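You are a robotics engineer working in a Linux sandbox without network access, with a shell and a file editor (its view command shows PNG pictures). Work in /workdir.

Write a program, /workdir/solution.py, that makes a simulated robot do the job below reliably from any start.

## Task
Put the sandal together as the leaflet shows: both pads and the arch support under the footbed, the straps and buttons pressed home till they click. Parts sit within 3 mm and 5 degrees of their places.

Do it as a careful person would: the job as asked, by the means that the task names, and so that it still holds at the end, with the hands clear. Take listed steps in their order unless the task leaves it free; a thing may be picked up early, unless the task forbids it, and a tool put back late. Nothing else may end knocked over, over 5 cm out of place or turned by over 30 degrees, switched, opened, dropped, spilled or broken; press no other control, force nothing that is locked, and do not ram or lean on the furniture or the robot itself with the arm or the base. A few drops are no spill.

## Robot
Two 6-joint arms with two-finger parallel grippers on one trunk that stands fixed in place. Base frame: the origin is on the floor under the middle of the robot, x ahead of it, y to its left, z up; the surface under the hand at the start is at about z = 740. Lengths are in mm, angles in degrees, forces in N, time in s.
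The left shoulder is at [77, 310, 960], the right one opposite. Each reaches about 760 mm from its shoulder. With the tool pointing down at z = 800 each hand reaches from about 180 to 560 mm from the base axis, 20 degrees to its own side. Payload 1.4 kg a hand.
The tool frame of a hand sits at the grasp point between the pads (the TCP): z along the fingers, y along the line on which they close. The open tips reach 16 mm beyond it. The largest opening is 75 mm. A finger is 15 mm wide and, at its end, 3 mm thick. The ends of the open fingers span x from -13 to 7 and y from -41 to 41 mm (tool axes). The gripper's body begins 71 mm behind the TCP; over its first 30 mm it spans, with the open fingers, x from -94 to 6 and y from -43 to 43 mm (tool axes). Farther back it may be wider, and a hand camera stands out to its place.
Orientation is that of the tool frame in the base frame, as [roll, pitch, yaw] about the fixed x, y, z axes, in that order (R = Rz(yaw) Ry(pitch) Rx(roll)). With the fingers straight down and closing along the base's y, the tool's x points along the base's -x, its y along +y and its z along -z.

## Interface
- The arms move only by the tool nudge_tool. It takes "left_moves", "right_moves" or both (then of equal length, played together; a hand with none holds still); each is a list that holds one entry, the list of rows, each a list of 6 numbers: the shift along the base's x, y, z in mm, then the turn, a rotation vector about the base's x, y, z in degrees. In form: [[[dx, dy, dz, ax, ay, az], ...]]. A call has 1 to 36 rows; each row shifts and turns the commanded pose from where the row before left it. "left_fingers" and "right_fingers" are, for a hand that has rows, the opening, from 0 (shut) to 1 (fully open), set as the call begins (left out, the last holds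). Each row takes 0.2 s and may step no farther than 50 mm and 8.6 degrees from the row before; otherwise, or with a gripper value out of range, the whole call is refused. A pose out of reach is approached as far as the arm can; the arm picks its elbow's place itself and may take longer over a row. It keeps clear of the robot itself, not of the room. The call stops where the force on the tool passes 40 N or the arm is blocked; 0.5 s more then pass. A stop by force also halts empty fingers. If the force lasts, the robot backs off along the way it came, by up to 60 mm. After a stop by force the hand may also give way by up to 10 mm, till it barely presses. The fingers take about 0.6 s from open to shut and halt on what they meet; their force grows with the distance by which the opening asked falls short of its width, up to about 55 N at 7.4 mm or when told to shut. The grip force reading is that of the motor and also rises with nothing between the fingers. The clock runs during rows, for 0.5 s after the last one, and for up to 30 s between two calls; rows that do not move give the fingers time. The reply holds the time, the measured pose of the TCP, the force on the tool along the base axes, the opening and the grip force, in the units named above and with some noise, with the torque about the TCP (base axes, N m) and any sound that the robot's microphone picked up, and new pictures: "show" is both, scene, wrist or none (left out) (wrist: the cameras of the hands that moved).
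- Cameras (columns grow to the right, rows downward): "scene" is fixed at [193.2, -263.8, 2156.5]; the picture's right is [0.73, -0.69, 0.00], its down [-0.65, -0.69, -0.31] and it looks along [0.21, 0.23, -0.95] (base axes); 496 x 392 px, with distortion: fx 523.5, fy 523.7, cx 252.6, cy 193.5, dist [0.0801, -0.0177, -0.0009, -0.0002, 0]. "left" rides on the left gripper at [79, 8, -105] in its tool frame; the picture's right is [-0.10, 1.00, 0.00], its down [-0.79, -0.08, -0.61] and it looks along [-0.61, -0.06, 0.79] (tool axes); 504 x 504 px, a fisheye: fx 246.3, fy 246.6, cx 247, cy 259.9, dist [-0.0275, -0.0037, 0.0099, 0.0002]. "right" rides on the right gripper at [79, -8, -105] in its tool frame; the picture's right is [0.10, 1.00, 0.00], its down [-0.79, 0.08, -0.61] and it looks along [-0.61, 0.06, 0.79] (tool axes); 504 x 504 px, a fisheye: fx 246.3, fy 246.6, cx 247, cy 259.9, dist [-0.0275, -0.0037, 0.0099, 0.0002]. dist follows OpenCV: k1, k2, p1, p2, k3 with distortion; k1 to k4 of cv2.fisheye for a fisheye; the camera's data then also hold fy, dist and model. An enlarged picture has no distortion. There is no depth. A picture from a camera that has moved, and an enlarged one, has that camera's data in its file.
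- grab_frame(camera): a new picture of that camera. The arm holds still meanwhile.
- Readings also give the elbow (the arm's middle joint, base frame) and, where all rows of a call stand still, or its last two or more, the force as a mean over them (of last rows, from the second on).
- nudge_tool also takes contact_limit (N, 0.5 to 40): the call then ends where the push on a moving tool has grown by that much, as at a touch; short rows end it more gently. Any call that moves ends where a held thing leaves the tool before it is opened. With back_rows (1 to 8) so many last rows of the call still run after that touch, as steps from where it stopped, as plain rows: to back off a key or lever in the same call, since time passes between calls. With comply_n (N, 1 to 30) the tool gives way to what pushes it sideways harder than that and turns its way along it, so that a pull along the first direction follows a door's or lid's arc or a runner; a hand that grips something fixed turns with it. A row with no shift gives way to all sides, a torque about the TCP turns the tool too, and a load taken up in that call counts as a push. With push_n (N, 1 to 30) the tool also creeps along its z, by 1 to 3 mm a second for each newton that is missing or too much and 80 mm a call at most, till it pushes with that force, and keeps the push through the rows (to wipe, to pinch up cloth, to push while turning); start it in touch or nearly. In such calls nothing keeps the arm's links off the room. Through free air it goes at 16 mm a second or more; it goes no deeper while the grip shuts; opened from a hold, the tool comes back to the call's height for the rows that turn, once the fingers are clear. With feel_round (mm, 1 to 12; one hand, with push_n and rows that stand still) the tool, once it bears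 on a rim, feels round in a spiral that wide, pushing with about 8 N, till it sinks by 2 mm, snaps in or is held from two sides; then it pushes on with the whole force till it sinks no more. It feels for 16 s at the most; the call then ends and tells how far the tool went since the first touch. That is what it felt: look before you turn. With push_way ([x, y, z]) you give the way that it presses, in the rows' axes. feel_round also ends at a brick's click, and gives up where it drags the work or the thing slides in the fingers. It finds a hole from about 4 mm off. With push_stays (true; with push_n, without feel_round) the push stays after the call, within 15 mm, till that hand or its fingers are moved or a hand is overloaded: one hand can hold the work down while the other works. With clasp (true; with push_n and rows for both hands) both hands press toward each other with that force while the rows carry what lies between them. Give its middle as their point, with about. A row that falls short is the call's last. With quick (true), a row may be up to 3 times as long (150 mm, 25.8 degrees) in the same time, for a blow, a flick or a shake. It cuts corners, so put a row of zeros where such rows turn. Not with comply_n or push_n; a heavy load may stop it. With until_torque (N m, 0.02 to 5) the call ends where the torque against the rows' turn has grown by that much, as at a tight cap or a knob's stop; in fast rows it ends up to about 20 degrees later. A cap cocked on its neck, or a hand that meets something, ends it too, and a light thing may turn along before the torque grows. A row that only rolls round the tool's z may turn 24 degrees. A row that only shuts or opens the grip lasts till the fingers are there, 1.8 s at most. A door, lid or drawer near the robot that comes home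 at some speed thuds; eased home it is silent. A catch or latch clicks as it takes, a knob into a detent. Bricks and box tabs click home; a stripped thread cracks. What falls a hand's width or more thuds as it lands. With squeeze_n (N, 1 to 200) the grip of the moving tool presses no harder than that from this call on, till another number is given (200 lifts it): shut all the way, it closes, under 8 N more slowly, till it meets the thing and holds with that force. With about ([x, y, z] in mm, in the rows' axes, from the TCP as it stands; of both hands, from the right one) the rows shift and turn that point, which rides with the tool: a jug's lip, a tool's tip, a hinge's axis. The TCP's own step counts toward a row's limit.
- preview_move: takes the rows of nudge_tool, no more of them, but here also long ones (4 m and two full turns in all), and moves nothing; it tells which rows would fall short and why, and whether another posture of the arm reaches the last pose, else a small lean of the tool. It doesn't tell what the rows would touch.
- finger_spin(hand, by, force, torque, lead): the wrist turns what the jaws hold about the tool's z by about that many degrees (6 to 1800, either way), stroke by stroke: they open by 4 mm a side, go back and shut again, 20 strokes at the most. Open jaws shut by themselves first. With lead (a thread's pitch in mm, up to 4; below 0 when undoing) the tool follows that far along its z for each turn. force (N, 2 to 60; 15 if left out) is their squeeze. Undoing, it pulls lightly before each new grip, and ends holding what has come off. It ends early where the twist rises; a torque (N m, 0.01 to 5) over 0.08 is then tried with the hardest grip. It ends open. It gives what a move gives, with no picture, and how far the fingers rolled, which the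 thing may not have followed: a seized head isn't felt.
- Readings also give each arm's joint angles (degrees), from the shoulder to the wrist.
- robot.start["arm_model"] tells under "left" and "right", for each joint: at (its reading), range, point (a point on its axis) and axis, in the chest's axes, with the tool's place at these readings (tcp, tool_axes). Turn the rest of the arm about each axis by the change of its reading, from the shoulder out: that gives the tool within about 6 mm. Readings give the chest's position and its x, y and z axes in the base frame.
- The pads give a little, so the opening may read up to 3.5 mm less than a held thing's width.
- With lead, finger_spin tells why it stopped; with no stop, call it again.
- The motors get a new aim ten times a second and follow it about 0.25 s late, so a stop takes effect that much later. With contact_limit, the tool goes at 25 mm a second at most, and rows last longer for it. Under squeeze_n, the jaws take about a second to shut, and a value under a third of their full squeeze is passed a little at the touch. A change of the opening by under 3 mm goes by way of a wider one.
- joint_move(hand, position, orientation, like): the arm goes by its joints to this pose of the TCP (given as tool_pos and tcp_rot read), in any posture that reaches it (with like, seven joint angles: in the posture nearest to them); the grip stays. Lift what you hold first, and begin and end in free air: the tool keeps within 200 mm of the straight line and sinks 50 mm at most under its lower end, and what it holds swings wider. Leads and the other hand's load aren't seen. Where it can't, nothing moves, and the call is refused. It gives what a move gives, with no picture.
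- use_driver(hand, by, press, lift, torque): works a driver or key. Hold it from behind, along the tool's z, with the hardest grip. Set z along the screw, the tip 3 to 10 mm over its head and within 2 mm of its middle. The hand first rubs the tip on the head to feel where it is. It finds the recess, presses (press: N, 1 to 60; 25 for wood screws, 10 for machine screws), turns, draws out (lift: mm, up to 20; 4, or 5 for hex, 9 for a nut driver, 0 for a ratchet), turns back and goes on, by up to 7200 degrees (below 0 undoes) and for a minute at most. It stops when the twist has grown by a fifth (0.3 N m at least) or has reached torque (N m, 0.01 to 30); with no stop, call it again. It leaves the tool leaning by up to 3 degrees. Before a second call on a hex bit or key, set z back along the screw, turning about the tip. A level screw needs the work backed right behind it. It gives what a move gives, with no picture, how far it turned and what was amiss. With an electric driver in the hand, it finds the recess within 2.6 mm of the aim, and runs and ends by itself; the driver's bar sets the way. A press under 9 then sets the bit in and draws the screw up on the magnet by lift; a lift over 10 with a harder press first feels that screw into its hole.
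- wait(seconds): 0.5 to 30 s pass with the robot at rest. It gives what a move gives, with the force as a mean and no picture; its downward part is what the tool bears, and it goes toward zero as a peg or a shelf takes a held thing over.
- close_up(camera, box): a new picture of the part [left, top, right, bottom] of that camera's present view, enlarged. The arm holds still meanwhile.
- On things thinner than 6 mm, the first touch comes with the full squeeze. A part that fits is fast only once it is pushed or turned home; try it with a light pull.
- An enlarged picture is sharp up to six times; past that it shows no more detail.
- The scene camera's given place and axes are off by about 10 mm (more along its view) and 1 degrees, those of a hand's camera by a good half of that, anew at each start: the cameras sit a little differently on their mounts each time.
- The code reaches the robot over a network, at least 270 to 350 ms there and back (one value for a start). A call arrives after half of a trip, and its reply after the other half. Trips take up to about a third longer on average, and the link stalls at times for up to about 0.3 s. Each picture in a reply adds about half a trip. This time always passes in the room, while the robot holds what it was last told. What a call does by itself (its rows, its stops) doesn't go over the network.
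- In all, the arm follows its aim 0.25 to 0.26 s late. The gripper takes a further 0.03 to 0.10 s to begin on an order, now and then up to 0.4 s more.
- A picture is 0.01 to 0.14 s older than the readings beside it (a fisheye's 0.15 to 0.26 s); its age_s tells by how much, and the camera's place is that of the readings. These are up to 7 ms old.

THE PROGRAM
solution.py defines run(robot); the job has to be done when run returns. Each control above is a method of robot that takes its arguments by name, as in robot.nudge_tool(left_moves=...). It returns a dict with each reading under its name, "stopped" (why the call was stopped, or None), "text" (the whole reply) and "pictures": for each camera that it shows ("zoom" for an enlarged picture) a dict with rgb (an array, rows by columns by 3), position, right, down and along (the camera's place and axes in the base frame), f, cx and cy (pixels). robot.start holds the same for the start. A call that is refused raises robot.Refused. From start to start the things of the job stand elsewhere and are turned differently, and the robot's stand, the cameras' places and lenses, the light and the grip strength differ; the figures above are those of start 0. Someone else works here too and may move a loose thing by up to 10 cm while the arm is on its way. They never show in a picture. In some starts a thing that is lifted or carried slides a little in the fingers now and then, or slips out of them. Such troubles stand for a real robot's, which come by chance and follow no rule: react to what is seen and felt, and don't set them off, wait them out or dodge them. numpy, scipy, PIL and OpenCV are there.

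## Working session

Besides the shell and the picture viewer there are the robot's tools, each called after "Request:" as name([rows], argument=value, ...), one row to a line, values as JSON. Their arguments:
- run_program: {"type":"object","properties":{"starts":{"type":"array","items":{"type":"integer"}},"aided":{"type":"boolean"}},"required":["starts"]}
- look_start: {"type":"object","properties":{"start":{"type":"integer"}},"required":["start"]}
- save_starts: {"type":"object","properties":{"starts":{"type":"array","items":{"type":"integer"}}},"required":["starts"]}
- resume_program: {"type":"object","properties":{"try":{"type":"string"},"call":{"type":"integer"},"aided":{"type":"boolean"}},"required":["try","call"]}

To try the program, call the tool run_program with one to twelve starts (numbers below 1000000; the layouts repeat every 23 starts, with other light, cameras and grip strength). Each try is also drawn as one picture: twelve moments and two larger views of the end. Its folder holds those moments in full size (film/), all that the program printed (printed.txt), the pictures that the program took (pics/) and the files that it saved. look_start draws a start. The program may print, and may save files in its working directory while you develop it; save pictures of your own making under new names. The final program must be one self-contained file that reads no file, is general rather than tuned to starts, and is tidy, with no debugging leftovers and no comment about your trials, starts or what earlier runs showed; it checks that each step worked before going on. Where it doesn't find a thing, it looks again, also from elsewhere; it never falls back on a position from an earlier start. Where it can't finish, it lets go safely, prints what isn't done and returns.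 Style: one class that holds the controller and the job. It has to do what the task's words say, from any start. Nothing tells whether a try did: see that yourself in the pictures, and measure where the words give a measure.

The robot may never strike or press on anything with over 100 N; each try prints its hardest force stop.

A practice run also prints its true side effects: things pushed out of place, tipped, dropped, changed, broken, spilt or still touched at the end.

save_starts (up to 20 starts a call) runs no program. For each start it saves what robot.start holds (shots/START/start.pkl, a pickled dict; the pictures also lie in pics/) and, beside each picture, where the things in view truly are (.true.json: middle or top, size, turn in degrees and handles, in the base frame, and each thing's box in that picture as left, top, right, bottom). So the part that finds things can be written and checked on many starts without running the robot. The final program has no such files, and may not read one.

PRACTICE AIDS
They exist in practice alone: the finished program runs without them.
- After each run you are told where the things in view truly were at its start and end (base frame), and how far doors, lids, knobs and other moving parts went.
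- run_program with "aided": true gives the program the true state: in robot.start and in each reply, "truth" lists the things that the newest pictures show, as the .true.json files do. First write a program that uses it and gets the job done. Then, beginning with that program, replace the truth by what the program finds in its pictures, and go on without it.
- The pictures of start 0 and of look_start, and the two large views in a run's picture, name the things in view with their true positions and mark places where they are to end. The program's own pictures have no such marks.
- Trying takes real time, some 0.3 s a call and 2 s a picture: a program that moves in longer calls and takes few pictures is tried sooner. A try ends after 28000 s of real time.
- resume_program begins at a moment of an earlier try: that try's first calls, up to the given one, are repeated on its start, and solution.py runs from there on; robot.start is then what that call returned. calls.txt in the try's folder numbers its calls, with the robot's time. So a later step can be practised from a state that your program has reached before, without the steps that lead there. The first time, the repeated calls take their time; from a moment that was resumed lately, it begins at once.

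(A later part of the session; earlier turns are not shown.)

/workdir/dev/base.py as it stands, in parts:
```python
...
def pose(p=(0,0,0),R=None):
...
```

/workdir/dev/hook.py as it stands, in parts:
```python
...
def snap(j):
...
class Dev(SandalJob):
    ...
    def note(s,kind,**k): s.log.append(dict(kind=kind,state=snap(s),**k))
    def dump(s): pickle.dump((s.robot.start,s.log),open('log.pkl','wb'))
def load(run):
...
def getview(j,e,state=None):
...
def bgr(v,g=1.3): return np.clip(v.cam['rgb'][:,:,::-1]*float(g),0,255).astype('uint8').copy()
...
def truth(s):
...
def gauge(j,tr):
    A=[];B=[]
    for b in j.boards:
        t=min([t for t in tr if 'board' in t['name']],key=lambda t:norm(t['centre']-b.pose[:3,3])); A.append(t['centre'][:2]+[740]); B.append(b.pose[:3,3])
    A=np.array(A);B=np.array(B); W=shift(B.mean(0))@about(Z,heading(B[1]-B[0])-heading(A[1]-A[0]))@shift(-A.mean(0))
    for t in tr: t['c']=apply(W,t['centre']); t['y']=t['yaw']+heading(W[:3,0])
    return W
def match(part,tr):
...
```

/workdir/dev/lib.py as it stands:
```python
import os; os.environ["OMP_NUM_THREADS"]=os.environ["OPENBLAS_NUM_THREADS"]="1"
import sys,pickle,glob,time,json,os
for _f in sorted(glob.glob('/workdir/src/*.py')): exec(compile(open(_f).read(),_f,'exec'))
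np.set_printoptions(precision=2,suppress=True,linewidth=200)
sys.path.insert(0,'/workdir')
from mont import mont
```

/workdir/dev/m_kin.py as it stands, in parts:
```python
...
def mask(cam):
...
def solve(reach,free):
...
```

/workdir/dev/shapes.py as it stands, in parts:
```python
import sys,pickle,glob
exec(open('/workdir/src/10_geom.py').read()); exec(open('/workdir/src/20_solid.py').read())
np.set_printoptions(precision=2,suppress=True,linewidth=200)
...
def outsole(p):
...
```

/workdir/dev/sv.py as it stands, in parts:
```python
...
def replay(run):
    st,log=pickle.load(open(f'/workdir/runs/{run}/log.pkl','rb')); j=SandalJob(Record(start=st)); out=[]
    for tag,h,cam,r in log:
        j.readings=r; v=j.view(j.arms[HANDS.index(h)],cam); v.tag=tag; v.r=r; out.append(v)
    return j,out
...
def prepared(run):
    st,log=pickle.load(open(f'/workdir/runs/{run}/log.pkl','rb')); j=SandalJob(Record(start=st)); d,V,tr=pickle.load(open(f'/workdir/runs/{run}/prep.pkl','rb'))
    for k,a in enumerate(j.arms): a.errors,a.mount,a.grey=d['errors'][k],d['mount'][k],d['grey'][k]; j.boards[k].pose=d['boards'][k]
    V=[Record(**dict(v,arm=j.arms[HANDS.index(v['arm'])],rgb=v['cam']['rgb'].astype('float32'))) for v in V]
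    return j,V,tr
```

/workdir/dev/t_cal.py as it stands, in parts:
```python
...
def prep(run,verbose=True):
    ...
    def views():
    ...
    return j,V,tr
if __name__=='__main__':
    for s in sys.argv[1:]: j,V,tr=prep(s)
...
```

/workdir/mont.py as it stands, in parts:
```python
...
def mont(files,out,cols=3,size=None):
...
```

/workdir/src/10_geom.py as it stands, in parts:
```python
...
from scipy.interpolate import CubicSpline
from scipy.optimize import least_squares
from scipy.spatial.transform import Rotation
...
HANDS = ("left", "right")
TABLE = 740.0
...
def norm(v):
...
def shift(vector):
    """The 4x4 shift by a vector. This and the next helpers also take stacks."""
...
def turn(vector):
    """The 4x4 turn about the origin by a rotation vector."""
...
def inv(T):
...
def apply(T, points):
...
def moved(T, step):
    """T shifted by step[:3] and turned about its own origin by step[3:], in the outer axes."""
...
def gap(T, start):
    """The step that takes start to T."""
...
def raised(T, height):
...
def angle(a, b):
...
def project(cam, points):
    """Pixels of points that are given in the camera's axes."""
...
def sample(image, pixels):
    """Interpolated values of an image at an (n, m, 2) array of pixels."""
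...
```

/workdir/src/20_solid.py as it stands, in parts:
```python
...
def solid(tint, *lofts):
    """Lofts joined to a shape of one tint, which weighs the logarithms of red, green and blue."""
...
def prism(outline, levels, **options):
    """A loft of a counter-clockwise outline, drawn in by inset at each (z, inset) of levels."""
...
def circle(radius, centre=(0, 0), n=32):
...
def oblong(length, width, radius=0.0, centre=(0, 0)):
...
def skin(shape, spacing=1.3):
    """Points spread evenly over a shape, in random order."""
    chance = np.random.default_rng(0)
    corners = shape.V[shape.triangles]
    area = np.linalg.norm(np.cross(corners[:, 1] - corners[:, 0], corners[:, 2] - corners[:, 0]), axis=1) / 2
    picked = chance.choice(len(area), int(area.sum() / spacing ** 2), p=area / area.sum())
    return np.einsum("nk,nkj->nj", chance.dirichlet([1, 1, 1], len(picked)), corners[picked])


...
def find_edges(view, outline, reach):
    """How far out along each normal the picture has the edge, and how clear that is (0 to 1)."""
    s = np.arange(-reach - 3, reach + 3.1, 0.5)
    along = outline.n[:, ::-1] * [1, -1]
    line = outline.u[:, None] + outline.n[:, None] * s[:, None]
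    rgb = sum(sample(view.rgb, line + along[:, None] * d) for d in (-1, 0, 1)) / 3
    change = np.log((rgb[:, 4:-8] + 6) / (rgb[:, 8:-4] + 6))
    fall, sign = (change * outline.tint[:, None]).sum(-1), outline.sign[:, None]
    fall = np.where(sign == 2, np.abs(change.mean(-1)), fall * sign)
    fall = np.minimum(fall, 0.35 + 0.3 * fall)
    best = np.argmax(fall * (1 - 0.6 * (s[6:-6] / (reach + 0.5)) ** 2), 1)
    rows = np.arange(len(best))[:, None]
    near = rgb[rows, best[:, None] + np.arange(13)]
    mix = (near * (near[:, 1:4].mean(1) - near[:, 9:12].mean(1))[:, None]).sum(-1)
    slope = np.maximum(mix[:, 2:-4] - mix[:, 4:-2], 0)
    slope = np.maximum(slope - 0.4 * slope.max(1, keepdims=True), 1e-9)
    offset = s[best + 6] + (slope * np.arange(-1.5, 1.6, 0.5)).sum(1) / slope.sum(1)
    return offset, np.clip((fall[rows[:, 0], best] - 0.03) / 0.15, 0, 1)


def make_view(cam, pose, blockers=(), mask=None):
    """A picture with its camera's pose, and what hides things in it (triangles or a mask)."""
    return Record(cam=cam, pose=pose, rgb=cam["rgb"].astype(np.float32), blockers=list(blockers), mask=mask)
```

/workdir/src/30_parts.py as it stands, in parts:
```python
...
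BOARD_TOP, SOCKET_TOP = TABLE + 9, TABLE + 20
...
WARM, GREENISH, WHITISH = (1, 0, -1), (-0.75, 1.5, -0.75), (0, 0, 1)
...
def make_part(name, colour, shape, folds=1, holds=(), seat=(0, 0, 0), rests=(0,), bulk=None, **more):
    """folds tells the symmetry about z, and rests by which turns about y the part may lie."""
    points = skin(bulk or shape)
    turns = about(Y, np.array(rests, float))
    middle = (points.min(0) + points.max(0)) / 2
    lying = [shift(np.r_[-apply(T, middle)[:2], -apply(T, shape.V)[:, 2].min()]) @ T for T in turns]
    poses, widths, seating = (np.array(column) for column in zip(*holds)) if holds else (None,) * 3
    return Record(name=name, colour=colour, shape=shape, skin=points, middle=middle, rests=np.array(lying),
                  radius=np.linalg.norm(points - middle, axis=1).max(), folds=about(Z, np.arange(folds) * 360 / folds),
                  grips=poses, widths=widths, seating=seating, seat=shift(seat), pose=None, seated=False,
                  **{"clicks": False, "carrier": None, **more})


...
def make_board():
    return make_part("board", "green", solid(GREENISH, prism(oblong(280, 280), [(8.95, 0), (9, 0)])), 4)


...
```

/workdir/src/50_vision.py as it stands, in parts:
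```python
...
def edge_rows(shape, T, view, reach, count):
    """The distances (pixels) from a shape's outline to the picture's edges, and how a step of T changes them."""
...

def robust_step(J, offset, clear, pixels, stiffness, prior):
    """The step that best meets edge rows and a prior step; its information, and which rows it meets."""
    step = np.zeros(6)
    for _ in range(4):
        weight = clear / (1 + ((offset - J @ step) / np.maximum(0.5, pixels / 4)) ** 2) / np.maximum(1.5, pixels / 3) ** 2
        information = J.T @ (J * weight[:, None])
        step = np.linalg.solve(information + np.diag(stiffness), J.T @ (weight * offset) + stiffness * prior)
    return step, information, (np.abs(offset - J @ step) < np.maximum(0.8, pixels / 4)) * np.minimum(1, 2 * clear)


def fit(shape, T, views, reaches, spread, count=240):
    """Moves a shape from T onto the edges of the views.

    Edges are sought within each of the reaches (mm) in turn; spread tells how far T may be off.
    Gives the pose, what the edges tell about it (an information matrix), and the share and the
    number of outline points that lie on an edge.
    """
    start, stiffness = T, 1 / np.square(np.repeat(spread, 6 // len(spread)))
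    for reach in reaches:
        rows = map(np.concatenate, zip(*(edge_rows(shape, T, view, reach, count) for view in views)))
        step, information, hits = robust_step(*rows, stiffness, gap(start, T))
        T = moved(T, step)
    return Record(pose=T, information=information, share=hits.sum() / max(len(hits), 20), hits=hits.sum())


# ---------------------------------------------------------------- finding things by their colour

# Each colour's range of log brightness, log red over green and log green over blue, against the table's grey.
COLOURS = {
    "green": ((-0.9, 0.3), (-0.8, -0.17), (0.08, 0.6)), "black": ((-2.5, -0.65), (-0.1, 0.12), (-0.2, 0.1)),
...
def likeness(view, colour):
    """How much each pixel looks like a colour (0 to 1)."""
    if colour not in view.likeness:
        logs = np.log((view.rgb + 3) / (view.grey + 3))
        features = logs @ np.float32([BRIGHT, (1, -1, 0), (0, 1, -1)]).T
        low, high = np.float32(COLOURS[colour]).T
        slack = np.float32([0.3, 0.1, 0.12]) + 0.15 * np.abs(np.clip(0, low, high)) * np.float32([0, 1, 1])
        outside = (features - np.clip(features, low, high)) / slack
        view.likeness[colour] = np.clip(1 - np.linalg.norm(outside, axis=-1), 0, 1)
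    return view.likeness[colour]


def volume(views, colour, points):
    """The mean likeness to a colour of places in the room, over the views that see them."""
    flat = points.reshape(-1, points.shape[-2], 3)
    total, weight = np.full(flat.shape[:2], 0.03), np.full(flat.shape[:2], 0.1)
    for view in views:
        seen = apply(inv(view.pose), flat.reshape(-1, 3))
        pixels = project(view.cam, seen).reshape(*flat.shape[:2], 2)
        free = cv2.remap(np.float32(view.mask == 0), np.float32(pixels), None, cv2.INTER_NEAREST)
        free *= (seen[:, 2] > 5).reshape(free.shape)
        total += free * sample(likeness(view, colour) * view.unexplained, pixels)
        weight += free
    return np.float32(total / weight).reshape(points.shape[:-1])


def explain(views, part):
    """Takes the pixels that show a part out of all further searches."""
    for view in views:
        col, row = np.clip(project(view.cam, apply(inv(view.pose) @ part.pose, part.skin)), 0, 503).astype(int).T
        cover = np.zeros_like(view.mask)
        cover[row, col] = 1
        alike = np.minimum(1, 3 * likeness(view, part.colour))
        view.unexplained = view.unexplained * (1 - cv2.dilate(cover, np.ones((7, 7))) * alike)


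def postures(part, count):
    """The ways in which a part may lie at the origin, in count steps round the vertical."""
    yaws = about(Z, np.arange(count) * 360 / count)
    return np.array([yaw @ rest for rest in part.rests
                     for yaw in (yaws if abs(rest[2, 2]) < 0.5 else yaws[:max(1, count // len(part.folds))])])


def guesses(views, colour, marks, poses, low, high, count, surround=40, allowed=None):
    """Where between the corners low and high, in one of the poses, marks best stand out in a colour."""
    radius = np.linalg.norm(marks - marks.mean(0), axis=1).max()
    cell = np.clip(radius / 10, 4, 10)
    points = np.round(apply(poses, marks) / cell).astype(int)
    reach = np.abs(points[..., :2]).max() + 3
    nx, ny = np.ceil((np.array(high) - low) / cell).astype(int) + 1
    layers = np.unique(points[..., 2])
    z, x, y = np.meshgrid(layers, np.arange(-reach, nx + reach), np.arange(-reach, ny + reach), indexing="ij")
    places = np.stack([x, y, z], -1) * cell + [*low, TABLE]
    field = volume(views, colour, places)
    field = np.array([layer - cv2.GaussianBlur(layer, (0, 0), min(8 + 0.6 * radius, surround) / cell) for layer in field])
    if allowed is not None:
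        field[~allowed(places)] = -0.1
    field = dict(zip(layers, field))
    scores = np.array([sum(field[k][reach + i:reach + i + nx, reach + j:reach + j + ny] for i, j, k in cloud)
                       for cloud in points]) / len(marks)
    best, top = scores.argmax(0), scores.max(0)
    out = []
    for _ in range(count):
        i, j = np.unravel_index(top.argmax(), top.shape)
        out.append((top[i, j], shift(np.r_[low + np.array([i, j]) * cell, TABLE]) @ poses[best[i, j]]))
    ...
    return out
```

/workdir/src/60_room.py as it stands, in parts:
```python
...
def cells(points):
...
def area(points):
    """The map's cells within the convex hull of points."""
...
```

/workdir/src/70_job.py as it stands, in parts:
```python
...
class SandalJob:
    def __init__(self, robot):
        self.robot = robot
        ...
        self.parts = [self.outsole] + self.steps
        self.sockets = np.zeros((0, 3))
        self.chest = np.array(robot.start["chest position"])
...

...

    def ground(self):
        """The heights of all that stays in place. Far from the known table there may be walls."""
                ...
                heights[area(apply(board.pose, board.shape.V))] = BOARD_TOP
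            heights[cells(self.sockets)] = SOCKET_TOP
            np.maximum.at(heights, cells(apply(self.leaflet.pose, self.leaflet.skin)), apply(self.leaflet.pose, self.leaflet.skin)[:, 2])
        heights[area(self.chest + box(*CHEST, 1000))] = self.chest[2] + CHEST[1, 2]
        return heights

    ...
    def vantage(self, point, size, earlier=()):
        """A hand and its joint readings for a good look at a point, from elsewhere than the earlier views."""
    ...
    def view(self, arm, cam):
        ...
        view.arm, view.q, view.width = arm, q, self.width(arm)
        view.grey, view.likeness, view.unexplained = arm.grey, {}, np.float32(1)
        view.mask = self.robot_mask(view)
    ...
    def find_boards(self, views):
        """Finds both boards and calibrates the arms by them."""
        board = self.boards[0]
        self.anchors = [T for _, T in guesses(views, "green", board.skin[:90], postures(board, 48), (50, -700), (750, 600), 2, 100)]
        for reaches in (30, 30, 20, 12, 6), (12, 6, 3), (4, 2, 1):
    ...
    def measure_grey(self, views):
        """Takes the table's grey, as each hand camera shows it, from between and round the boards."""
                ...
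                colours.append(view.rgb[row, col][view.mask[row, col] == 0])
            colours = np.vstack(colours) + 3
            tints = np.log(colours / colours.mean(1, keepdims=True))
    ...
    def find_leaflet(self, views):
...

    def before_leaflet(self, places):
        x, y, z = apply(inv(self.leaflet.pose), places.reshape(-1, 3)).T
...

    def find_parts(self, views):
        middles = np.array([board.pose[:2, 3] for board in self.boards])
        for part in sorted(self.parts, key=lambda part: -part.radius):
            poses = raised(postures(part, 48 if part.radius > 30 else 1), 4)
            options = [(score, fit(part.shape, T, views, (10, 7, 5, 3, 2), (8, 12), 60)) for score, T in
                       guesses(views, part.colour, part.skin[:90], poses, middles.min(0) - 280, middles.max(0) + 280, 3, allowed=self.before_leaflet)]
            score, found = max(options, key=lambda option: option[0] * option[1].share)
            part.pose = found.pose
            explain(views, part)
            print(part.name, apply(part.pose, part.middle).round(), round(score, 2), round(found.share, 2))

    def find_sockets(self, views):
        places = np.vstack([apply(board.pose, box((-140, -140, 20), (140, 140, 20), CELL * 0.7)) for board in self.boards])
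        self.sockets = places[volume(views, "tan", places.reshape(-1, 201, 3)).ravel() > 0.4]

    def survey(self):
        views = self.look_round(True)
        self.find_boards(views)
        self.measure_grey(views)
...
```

View /workdir/pics/a.png

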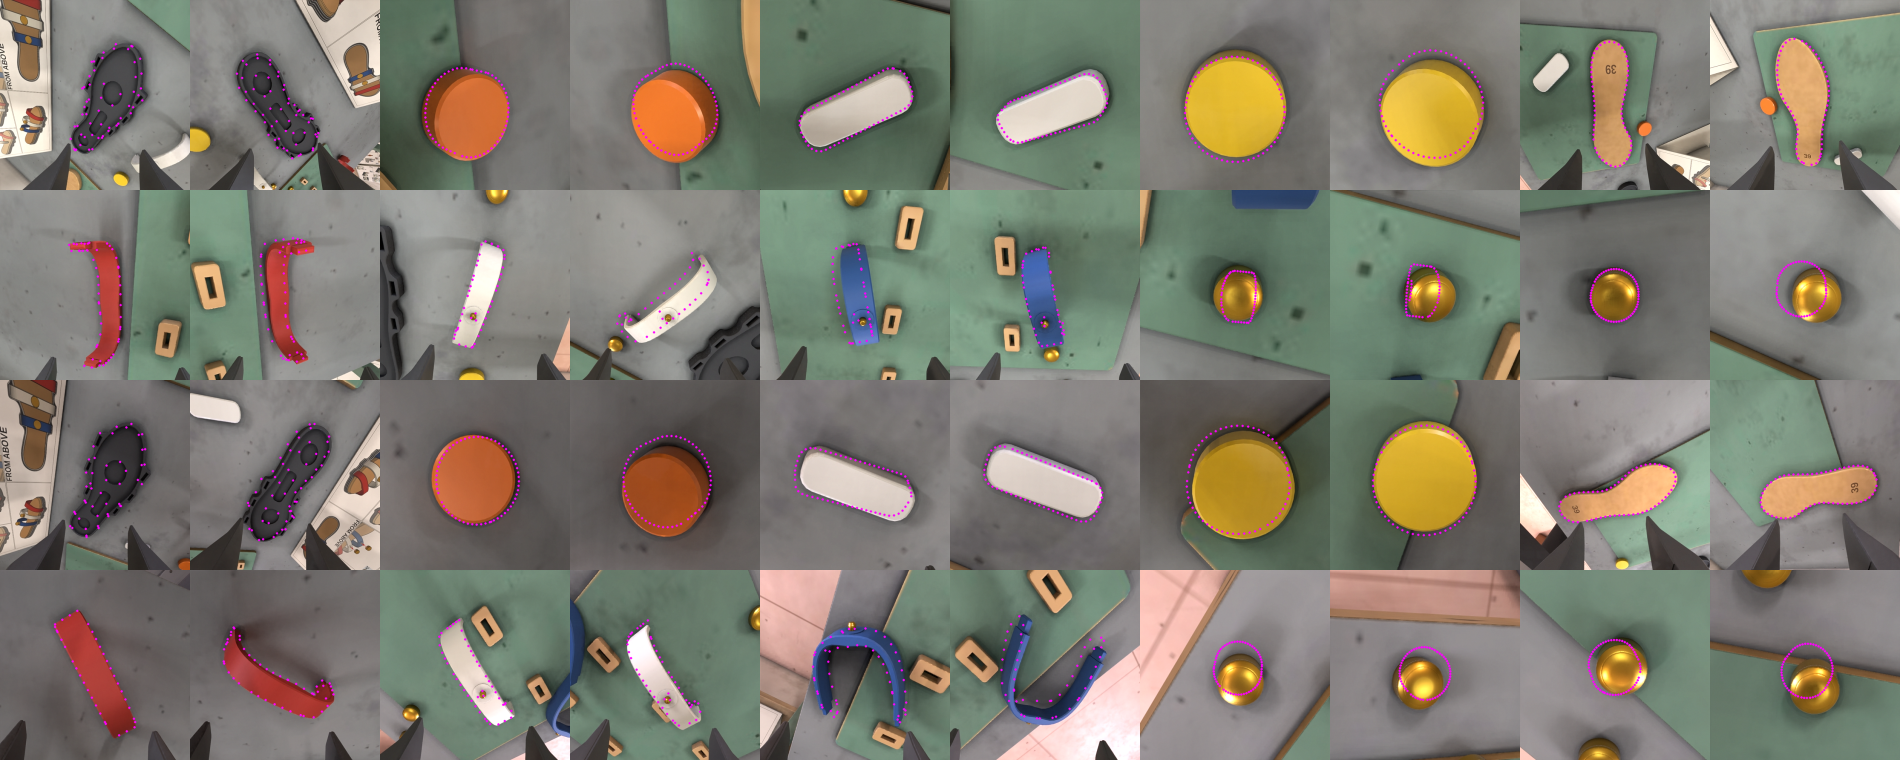

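Request:
run_program(starts=[112,113,114,117,118,119,120,121,122,125,129,133], aided=true)

```text
start 112: the program ran to its end; ended at 253 s after 80 calls; force stops 0; side effects: none; picture: runs/013_start112/film.png
truly, at the start (base frame, mm): sandal outsole middle [446.0, -59.0, 749.0], turned -78.0 degrees; heel pad middle [288.0, -27.0, 747.0], turned -165.0 degrees; ball pad middle [446.0, 306.0, 756.0], turned 116.0 degrees; arch support middle [474.0, 227.0, 751.0], turned 96.0 degrees; footbed middle [345.0, 303.0, 758.0], turned 93.0 degrees; instep strap middle [255.0, -410.0, 792.0], turned -36.0 degrees; middle strap middle [506.0, -272.0, 776.0], turned 166.0 degrees; toe strap middle [268.0, -236.0, 771.0], turned -39.0 degrees; strap button middle [485.0, -392.0, 751.0], turned 127.0 degrees; strap button middle [190.0, -383.0, 751.0], turned -17.0 degrees; strap board middle [338.0, -362.0, 750.0], turned -90.0 degrees; footbed board middle [320.0, 303.0, 744.0], turned -90.0 degrees; sandal leaflet middle [660.0, -33.0, 873.0], turned -87.0 degrees
truly, at the end (base frame, mm): sandal outsole middle [446.0, -59.0, 749.0], turned -78.0 degrees; heel pad middle [288.0, -27.0, 747.0], turned -165.0 degrees; ball pad middle [446.0, 306.0, 756.0], turned 116.0 degrees; arch support middle [474.0, 227.0, 751.0], turned 96.0 degrees; footbed middle [345.0, 303.0, 758.0], turned 93.0 degrees; instep strap middle [255.0, -410.0, 792.0], turned -36.0 degrees; middle strap middle [506.0, -272.0, 776.0], turned 166.0 degrees; toe strap middle [268.0, -236.0, 771.0], turned -39.0 degrees; strap button middle [485.0, -392.0, 751.0], turned 127.0 degrees; strap button middle [190.0, -383.0, 751.0], turned -17.0 degrees; footbed board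 middle [320.0, 303.0, 744.0], turned -90.0 degrees; strap board middle [338.0, -362.0, 750.0], turned -90.0 degrees

start 113: the simulator could not run this start; take another

start 114: the simulator could not run this start; take another

start 117: the simulator could not run this start; take another

start 118: the simulator could not run this start; take another

start 119: the simulator could not run this start; take another

start 120: the program ran to its end; ended at 255 s after 80 calls; force stops 0; side effects: none; picture: runs/013_start120/film.png
truly, at the start (base frame, mm): sandal outsole middle [398.0, -45.0, 749.0], turned -32.0 degrees; heel pad middle [646.0, -94.0, 747.0], turned 1.0 degrees; ball pad middle [253.0, 158.0, 747.0], turned 99.0 degrees; arch support middle [365.0, 240.0, 756.0], turned -12.0 degrees; footbed middle [547.0, 228.0, 758.0], turned -136.0 degrees; instep strap middle [615.0, -265.0, 783.0], turned 21.0 degrees; middle strap middle [368.0, -490.0, 785.0], turned 114.0 degrees; toe strap middle [393.0, -271.0, 771.0], turned -32.0 degrees; strap button middle [393.0, -564.0, 746.0], turned 2.0 degrees; strap button middle [374.0, -405.0, 755.0], turned 175.0 degrees; strap board middle [438.0, -412.0, 750.0], turned -90.0 degrees; footbed board middle [453.0, 258.0, 744.0], turned -92.0 degrees
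truly, at the end (base frame, mm): sandal outsole middle [398.0, -45.0, 749.0], turned -32.0 degrees; heel pad middle [646.0, -94.0, 747.0], turned 1.0 degrees; ball pad middle [253.0, 158.0, 747.0], turned 99.0 degrees; arch support middle [365.0, 240.0, 756.0], turned -12.0 degrees; footbed middle [547.0, 228.0, 758.0], turned -136.0 degrees; instep strap middle [615.0, -265.0, 783.0], turned 21.0 degrees; middle strap middle [368.0, -490.0, 785.0], turned 114.0 degrees; toe strap middle [393.0, -271.0, 771.0], turned -32.0 degrees; strap button middle [393.0, -564.0, 746.0], turned 2.0 degrees; strap button middle [374.0, -405.0, 755.0], turned 175.0 degrees; footbed board middle [453.0, 258.0, 744.0], turned -92.0 degrees; strap board middle [438.0, -412.0, 750.0], turned -90.0 degrees

start 121: the simulator could not run this start; take another

start 122: the simulator could not run this start; take another

start 125: the simulator could not run this start; take another

start 129: the simulator could not run this start; take another

start 133: the simulator could not run this start; take another
```

```bash
free -m | head -2
```

```text
               total        used        free      shared  buff/cache   available
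Mem:            3991         346        3618          13         243        3645
```

```bash
cd /workdir && for d in runs/013_*; do echo $d $(ls $d) $(ls $d/pics 2>/dev/null | wc -l) "$(tail -c 200 $d/printed.txt 2>/dev/null)" "$(tail -1 $d/calls.txt 2>/dev/null| cut -c1-80)"; done; dmesg 2>/dev/null | tail -5; cat > dev/t1.py <<'E'
exec(open('/workdir/dev/hook.py').read())
import resource
def m(t): print(t,resource.getrusage(0).ru_maxrss//1024,'MB',round(time.process_time(),1))
m('import'); j,log=load('013_start112'); m('load')
st=[e for e in log if e['kind']=='survey'][0]['state']
V=[getview(j,e,st) for e in log if e['kind']=='view' and 'picture' in e['by']]; m('views')
j.find_boards(V); m('boards'); j.measure_grey(V); j.find_leaflet(V); m('leaf'); j.find_parts(V); m('parts'); j.find_sockets(V); m('sock'); j.vantage(j.outsole.pose[:3,3],100); m('vant')
E
python3 dev/t1.py
```

```text
runs/013_start112 calls.txt film film.png log.pkl pics printed.txt solution.py 82  80 252.8 s nudge_tool
runs/013_start113 pics printed.txt solution.py 42  
runs/013_start114 pics printed.txt solution.py 42  
runs/013_start117 pics printed.txt solution.py 42  
runs/013_start118 pics printed.txt solution.py 42  
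runs/013_start119 pics printed.txt solution.py 42  
runs/013_start120 calls.txt film film.png log.pkl pics printed.txt solution.py 82  80 255.1 s nudge_tool
runs/013_start121 pics printed.txt solution.py 42  
runs/013_start122 pics printed.txt solution.py 42  
runs/013_start125 pics printed.txt solution.py 42  
runs/013_start129 pics printed.txt solution.py 42  
runs/013_start133 pics printed.txt solution.py 42  
import 94 MB 0.8
load 129 MB 1.2
views 167 MB 1.8
boards 219 MB 4.5
leaf 234 MB 5.2
outsole [442. -64. 741.] 0.25 0.65
footbed [345. 301. 749.] 0.38 0.85
middle strap [ 499. -279.  768.] 0.31 0.71
instep strap [ 246. -412.  786.] 0.52 0.74
toe strap [ 262. -239.  765.] 0.52 0.82
arch support [473. 222. 741.] 0.46 0.91
ball pad [446. 302. 747.] 0.44 0.85
heel pad [284. -30. 739.] 0.32 0.92
button of the middle strap [ 184. -385.  746.] 0.41 0.63
button of the instep strap [ 476. -397.  745.] 0.31 0.49
parts 520 MB 22.5
sock 520 MB 22.8
vant 520 MB 23.0
```

```bash
cd /workdir && python3 - <<'E'
p='src/50_vision.py'; s=open(p).read()
i=s.index('def volume('); k=s.index('def explain(')
s=s[:i]+'''def plan_view(views, colour, corner, cell, size):
    """The likeness to a colour of a level grid of places from a corner on, as a mean over the views that see them."""
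    coarse = np.array(size) // 4 + 1
    x, y = np.meshgrid(*((np.arange(n) * 4 + 1.5) * cell for n in coarse), indexing="ij")
    places = np.c_[x.ravel(), y.ravel(), np.zeros(x.size)] + corner
    total, weight = np.float32(0.03), np.float32(0.1)
    for view in views:
        pixels = np.float32(project(view.cam, apply(inv(view.pose), places))).reshape(*coarse, 2)
        pixels = cv2.resize(pixels, None, fx=4, fy=4)[:size[0], :size[1]]
        free = cv2.remap(np.uint8(view.mask == 0), pixels, None, cv2.INTER_NEAREST)
        total, weight = total + free * sample(likeness(view, colour), pixels) * sample(view.unexplained, pixels), weight + free
    return total / weight


'''+s[k:]
i=s.index('def guesses(')
s=s[:i]+'''def guesses(views, colour, marks, poses, low, high, count, surround=40, heights=None):
    """Where between the corners low and high, in one of the poses, marks best stand out in a colour.

    Places under a map of heights do not count.
    """
    radius = np.linalg.norm(marks - marks.mean(0), axis=1).max()
    cell = np.clip(radius / 10, 4, 10)
    points = np.round(apply(poses, marks) / cell).astype(int)
    reach = np.abs(points[..., :2]).max() + 3
    size = np.ceil((np.array(high) - low) / cell).astype(int) + 1
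    corner = np.array(low) - reach * cell
    floor = 0 if heights is None else heights[cells(np.moveaxis(np.indices(size + 2 * reach), 0, -1) * cell + corner)]
    field = {}
    for k in np.unique(points[..., 2]):
        layer = plan_view(views, colour, [*corner, TABLE + k * cell], cell, size + 2 * reach)
        layer -= cv2.GaussianBlur(layer, (0, 0), min(8 + 0.6 * radius, surround) / cell)
        field[k] = np.where(TABLE + k * cell + 12 > floor, layer, -0.1)
    top, best = np.full(size, -1.0), np.zeros(size, int)
    for n, cloud in enumerate(points + [reach, reach, 0]):
        score = sum(field[k][i:i + size[0], j:j + size[1]] for i, j, k in cloud) / len(marks)
        best[score > top] = n
        top = np.maximum(top, score)
    out = []
    for _ in range(count):
        i, j = np.unravel_index(top.argmax(), top.shape)
        out.append((top[i, j], shift(np.r_[low + np.array([i, j]) * cell, TABLE]) @ poses[best[i, j]]))
        cv2.circle(top, (int(j), int(i)), int(min(radius + 5, 2 * surround) / cell), -1, -1)
    return out


'''
i=s.index('def robust_step('); k=s.index('# ---------------------------------------------------------------- finding things by their colour')
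s=s[:i]+'''def robust_step(J, offset, clear, pixels, stiffness, prior):
    """The step that best meets edge rows and a prior step; its information, and which rows it meets."""
    step = np.zeros(len(prior))
    for _ in range(4):
        weight = clear / (1 + ((offset - J @ step) / np.maximum(0.5, pixels / 4)) ** 2) / np.maximum(1.5, pixels / 3) ** 2
        information = J.T @ (J * weight[:, None])
        step = np.linalg.solve(information + np.diag(stiffness), J.T @ (weight * offset) + stiffness * prior)
    return step, information, (np.abs(offset - J @ step) < np.maximum(0.8, pixels / 4)) * np.minimum(1, 2 * clear)


def fit(shape, T, views, reaches, spread, count=240, slack=0.01):
    """Moves a shape from T onto the edges of the views.

    Edges are sought within each of the reaches (mm) in turn. spread tells how far T may be off,
    and slack how far each view. Gives the pose, what the edges tell about it (an information
    matrix), and the share and the number of outline points that lie on an edge.
    """
    start, drift = T, np.zeros((len(views), 3))
    stiffness = 1 / np.square(np.r_[np.repeat(spread, 6 // len(spread)), np.full(drift.size, slack)])
    for reach in reaches:
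        rows = [edge_rows(shape, shift(d) @ T, view, reach, count) for view, d in zip(views, drift)]
        J, *edges = map(np.concatenate, zip(*rows))
        J = np.c_[J, block_diag(*(row[0][:, :3] for row in rows))]
        step, information, hits = robust_step(J, *edges, stiffness, np.r_[gap(start, T), -drift.ravel()])
        T, drift = moved(T, step[:6]), drift + step[6:].reshape(-1, 3)
    return Record(pose=T, information=information[:6, :6], share=hits.sum() / max(len(hits), 20), hits=hits.sum(), drift=drift)


'''+s[k:]
s=s.replace('''def ramp(values, low, high):
    return np.clip((values - low) / (high - low), 0, 1)


''','')
open(p,'w').write(s)
p='src/10_geom.py'; s=open(p).read()
s=s.replace("from scipy.optimize","from scipy.linalg import block_diag\nfrom scipy.optimize")
open(p,'w').write(s)
p='src/30_parts.py'; s=open(p).read()
s=s.replace('''    return make_part("board", "green", solid(GREENISH, prism(oblong(280, 280), [(8.95, 0), (9, 0)])), 4)''',
'''    """The green top of a board."""
    return make_part("board", "green", solid(GREENISH, prism(oblong(280, 280), [(-0.05, 0), (0, 0)])), 4)''')
s=s.replace('''    chance = np''','''    chance = np''')
s=s.replace("    points = skin(bulk or shape)\n","    points = skin(bulk or shape)\n")
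open(p,'w').write(s)
p='src/20_solid.py'; s=open(p).read()
s=s.replace("    return np.einsum(\"nk,nkj->nj\", chance.dirichlet([1, 1, 1], len(picked)), corners[picked])","    return np.einsum(\"nk,nkj->nj\", chance.dirichlet([1, 1, 1], len(picked)), corners[picked])")
s=s.replace("int(area.sum() / spacing ** 2), p=","min(int(area.sum() / spacing ** 2), 30000), p=")
s=s.replace("rgb=cam[\"rgb\"].astype(np.float32)","rgb=cam[\"rgb\"]")
s=s.replace("rgb = sum(sample(view.rgb, line + along[:, None] * d) for d in (-1, 0, 1)) / 3","rgb = np.mean([sample(view.rgb, line + along[:, None] * d) for d in (-1, 0, 1)], 0)")
open(p,'w').write(s)
p='src/50_vision.py'; s=open(p).read()
s=s.replace("logs = np.log((view.rgb + 3) / (view.grey + 3))","logs = np.log((view.rgb + np.float32(3)) / np.float32(view.grey + 3))")
s=s.replace('''    if colour not in view.likeness:
        logs''','''    if colour not in view.likeness:
        logs''').replace("view.likeness[colour] = np.clip(1 - np.linalg.norm(outside, axis=-1), 0, 1)","view.likeness = {colour: np.clip(1 - np.sqrt(outside ** 2 @ np.ones(3, np.float32)), 0, 1)}")
open(p,'w').write(s)
p='src/70_job.py'; s=open(p).read()
s=s.replace("arm.grey, {}, np.float32(1)","arm.grey, {}, np.ones(view.rgb.shape[:2], np.float32)")
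s=s.replace('''self.anchors = [T for _, T in guesses(views, "green", board.skin[:90], postures(board, 48), (50, -700), (750, 600), 2, 100)]''',
'''poses = raised(postures(board, 48), BOARD_TOP - TABLE)
        self.anchors = [T for _, T in guesses(views, "green", board.skin[:90], poses, (50, -700), (750, 600), 2, 100)]''')
s=s.replace("colours = np.vstack(colours) + 3","colours = np.vstack(colours) + 3.0")
i=s.index("    def before_leaflet("); k=s.index("    def survey(")
s=s[:i]+'''    def find_parts(self, views):
        middles = np.array([board.pose[:2, 3] for board in self.boards])
        heights = self.leaflet_heights()
        for part in sorted(self.parts, key=lambda part: -part.radius):
            poses = raised(postures(part, 48 if part.radius > 30 else 1), 4)
            options = guesses(views, part.colour, part.skin[:90], poses, middles.min(0) - 280, middles.max(0) + 280, 4, heights=heights)
            fits = [(score, fit(part.shape, T, nearest(views, T[:3, 3], 7), (10, 7, 5, 3, 2), (8, 10), 60, 1))
                    for score, T in options if score >= 0.65 * options[0][0]]
            score, found = max(fits, key=lambda option: option[0] * option[1].share)
            part.pose = found.pose
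            explain(views, part)
            part.note = (round(score, 2), round(found.share, 2))

    def find_sockets(self, views):
        boards = np.logical_or(*(area(apply(board.pose, board.shape.V)) for board in self.boards))
        self.sockets = boards & (plan_view(views, "tan", [*MAP_CORNER, SOCKET_TOP], CELL, MAP_SIZE) > 0.4)

'''+s[k:]
s=s.replace("self.sockets = np.zeros((0, 3))","self.sockets = np.zeros(MAP_SIZE, bool)")
s=s.replace('''            heights[cells(self.sockets)] = SOCKET_TOP
            np.maximum.at(heights, cells(apply(self.leaflet.pose, self.leaflet.skin)), apply(self.leaflet.pose, self.leaflet.skin)[:, 2])
''','''            heights[self.sockets] = SOCKET_TOP
            heights = np.maximum(heights, self.leaflet_heights())
''')
s=s.replace('''    def ground(self):''','''    def leaflet_heights(self):
        top = self.leaflet.shape.V.max(0)
        x, y = np.moveaxis((np.moveaxis(np.indices(MAP_SIZE), 0, -1) * CELL + MAP_CORNER - self.leaflet.pose[:2, 3]) @ self.leaflet.pose[:2, :2], -1, 0)
        return np.float32(TABLE + np.clip(x / top[0], 0, 1) * top[2] * (np.abs(y) < top[1] + 3))

    def ground(self):''')
open(p,'w').write(s)
p='src/50_vision.py'; s=open(p).read()
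s=s.replace('''def postures(''','''def nearest(views, point, count):
    """The views that show a point from nearest by."""
    def distance(view):
        seen = apply(inv(view.pose), point)
        col, row = np.clip(project(view.cam, seen)[0], 0, 503).astype(int)
        return norm(seen) + 1000.0 * view.mask[row, col]
    return sorted(views, key=distance)[:count]


def postures(''')
open(p,'w').write(s)
E
cat > dev/t_sur.py <<'E'
exec(open('/workdir/dev/hook.py').read())
import resource
def resurvey(run):
    if run.startswith('011'):
        st,lg=pickle.load(open(f'/workdir/runs/{run}/log.pkl','rb')); j=SandalJob(Record(start=st)); log=[]; d=pickle.load(open(f'/workdir/runs/{run}/prep.pkl','rb'))[0]; V=[]
        for a,m in zip(j.arms,d['mount']): a.mount=m
        for tag,h,cam,r in lg:
            if tag=='wide': j.readings=r; V.append(j.view(j.arms[HANDS.index(h)],cam))
    else:
        j,log=load(run); st=copy.deepcopy([e for e in log if e['kind']=='survey'][0]['state'])
        for a in st['arms']: a['errors']=USUAL_ERRORS.copy()
        V=[getview(j,e,st) for e in log if e['kind']=='view' and 'picture' in e['by']][:14]
    j.find_boards(V); j.measure_grey(V); j.find_leaflet(V); j.find_parts(V); j.find_sockets(V)
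    pickle.dump(snap(j),open(f'/workdir/runs/{run}/resurvey.pkl','wb')); return j,V,log
if __name__=='__main__':
  for run in sys.argv[1:]:
    t0=time.process_time(); j,V,log=resurvey(run); tr=truth(int(run.split('start')[1])); gauge(j,tr); o=run+' %.1fs %dMB '%(time.process_time()-t0,resource.getrusage(0).ru_maxrss//1024)
    for p in j.parts:
        t=match(p,tr); d=apply(p.pose,p.middle)-t['c']; o+='%s %d/%+d/%d'%(p.name[:3],norm(d[:2]),d[2],angle(p.pose[:3,2],Z)-t['tilt'])+(str(p.note) if p.note[1]<.5 else '')+'; '
    print(o,j.sockets.sum())
E
python3 dev/t_sur.py 012_start115 012_start116 013_start112 013_start120 011_start100 011_start101 011_start102 011_start103 > o1.txt & python3 dev/t_sur.py 011_start{104..111} > o2.txt; wait; cat o1.txt o2.txt
```

```text
012_start115 11.5s 233MB out 0/-5/0; hee 3/-9/4; arc 1/-4/12; bal 2/-4/1; foo 1/-9/0; toe 1/-9/0; mid 1/-4/1; ins 3/-7/0; but 2/-7/84; but 1/-11/171;  880
012_start116 11.1s 312MB out 0/-6/0; hee 0/-6/5; arc 0/-6/8; bal 1/-5/2; foo 0/-5/0; toe 0/-6/1; mid 1/-7/1; ins 5/-11/2; but 1/-5/3; but 1/-13/170;  621
013_start112 11.5s 319MB out 1/-7/0; hee 0/-8/0; arc 0/-9/0; bal 0/-8/4; foo 1/-7/1; toe 0/-7/0; mid 0/-7/1; ins 0/-6/0; but 2/-9/41; but 0/-5/47(np.float64(0.42), np.float64(0.46));  753
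013_start120 11.9s 321MB out 0/-6/0; hee 1/-8/2; arc 0/-8/2; bal 0/-6/2; foo 0/-9/0; toe 1/-5/0; mid 0/-6/1; ins 1/-9/0; but 0/-9/94; but 65/-4/94;  840
011_start100 10.3s 321MB out 2/-4/0; hee 1/-5/1; arc 2/-2/42; bal 0/-8/4; foo 1/-9/0; toe 2/-6/1; mid 2/-6/1; ins 5/-4/0; but 2/-9/90; but 2/-7/84;  897
011_start101 11.5s 321MB out 0/-5/0; hee 0/-6/1; arc 1/-7/-3; bal 0/-7/9; foo 1/-9/0; toe 0/-7/0; mid 1/-5/0; ins 2/-7/1; but 0/-8/90; but 0/-8/91;  975
011_start102 11.7s 321MB out 0/-6/0; hee 0/-8/1; arc 0/-3/13; bal 0/-7/2; foo 1/-10/0; toe 1/-8/0; mid 1/-7/0; ins 0/-8/0; but 1/-3/-173; but 1/-10/77;  482
011_start103 11.2s 321MB out 0/-6/0; hee 1/-7/2; arc 1/-2/13; bal 0/-7/0; foo 0/-9/0; toe 2/-8/0; mid 0/-8/0; ins 0/-8/0; but 1/-11/95; but 4/-14/173;  1180
011_start104 9.4s 223MB out 0/-6/0; hee 0/-7/2; arc 0/-10/1; bal 1/-7/11; foo 0/-9/0; toe 0/-8/0; mid 0/-7/0; ins 1/-8/0; but 1/-9/84; but 1/-14/176;  814
011_start105 10.2s 284MB out 0/-5/0; hee 0/-7/5; arc 1/-7/15; bal 0/-6/12; foo 0/-9/1; toe 0/-8/1; mid 0/-7/0; ins 2/-7/-1; but 2/-10/91; but 0/-8/80;  922
011_start106 9.2s 288MB out 1/-4/0; hee 1/-5/0; arc 0/-8/5; bal 0/-6/3; foo 0/-8/0; toe 1/-8/0; mid 2/-5/0; ins 1/-7/0; but 0/-9/89; but 1/-13/179;  994
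011_start107 10.6s 290MB out 2/-3/1; hee 1/-9/3; arc 1/-3/12; bal 1/-7/3; foo 2/-4/2; toe 1/-7/0; mid 1/-8/0; ins 1/-8/0; but 2/-9/88; but 2/-5/83;  827
011_start108 8.4s 294MB out 1/-7/0; hee 0/-5/1; arc 1/-3/17; bal 0/-5/4; foo 0/-9/1; toe 1/-7/0; mid 0/-6/1; ins 0/-6/0; but 2/-10/80; but 1/-8/89;  841
011_start109 9.6s 294MB out 1/-4/0; hee 1/-8/2; arc 1/-10/0; bal 1/-6/15; foo 1/-9/0; toe 0/-7/1; mid 2/-5/0; ins 0/-6/0; but 1/-8/93; but 1/-8/6;  1009
011_start110 11.7s 294MB out 2/-4/1; hee 2/-9/1; arc 3/-5/12; bal 2/-5/15; foo 1/-9/1; toe 2/-7/0; mid 1/-5/0; ins 6/-6/0; but 3/-7/48; but 1/-7/87;  859
011_start111 10.3s 294MB out 2/-4/0; hee 1/-6/4; arc 5/-4/39; bal 0/-6/11; foo 0/-9/0; toe 0/-8/0; mid 0/-7/0; ins 0/-8/0; but 1/-8/3; but 1/-11/168;  499
```

```bash
cd /workdir && sed -i "s/A.append(t\['centre'\]\[:2\]+\[740\])/A.append(t['centre'][:2]+[749])/" dev/hook.py && cat > dev/t1.py <<'E'
__name__='x'
exec(open('/workdir/dev/t_sur.py').read())
j,V,log=resurvey('013_start120'); tr=truth(120); gauge(j,tr)
for p in j.parts[-2:]: print(apply(p.pose,p.middle),p.note)
print([t['c'] for t in tr if 'button' in t['name']])
for v in V: v.unexplained[:]=1
ims=[np.uint8(255*np.dstack([plan_view(V,c,[250,-650,z],1,(300,400)) for c in('white','brass','tan')])) for z in (746,755)]
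ims+=[cv2.resize(bgr(v)[:300,50:450],(400,300)) for v in V[7:13]]
mont(ims,'/workdir/pics/a.png',4)
E
python3 dev/t1.py
```

```text
[ 369.69 -403.72  754.38] (np.float64(0.39), np.float64(0.66))
[ 434.51 -403.64  759.54] (np.float64(0.06), np.float64(0.55))
[array([ 387.74, -562.28,  746.05]), array([ 368.8 , -403.27,  755.05])]
```

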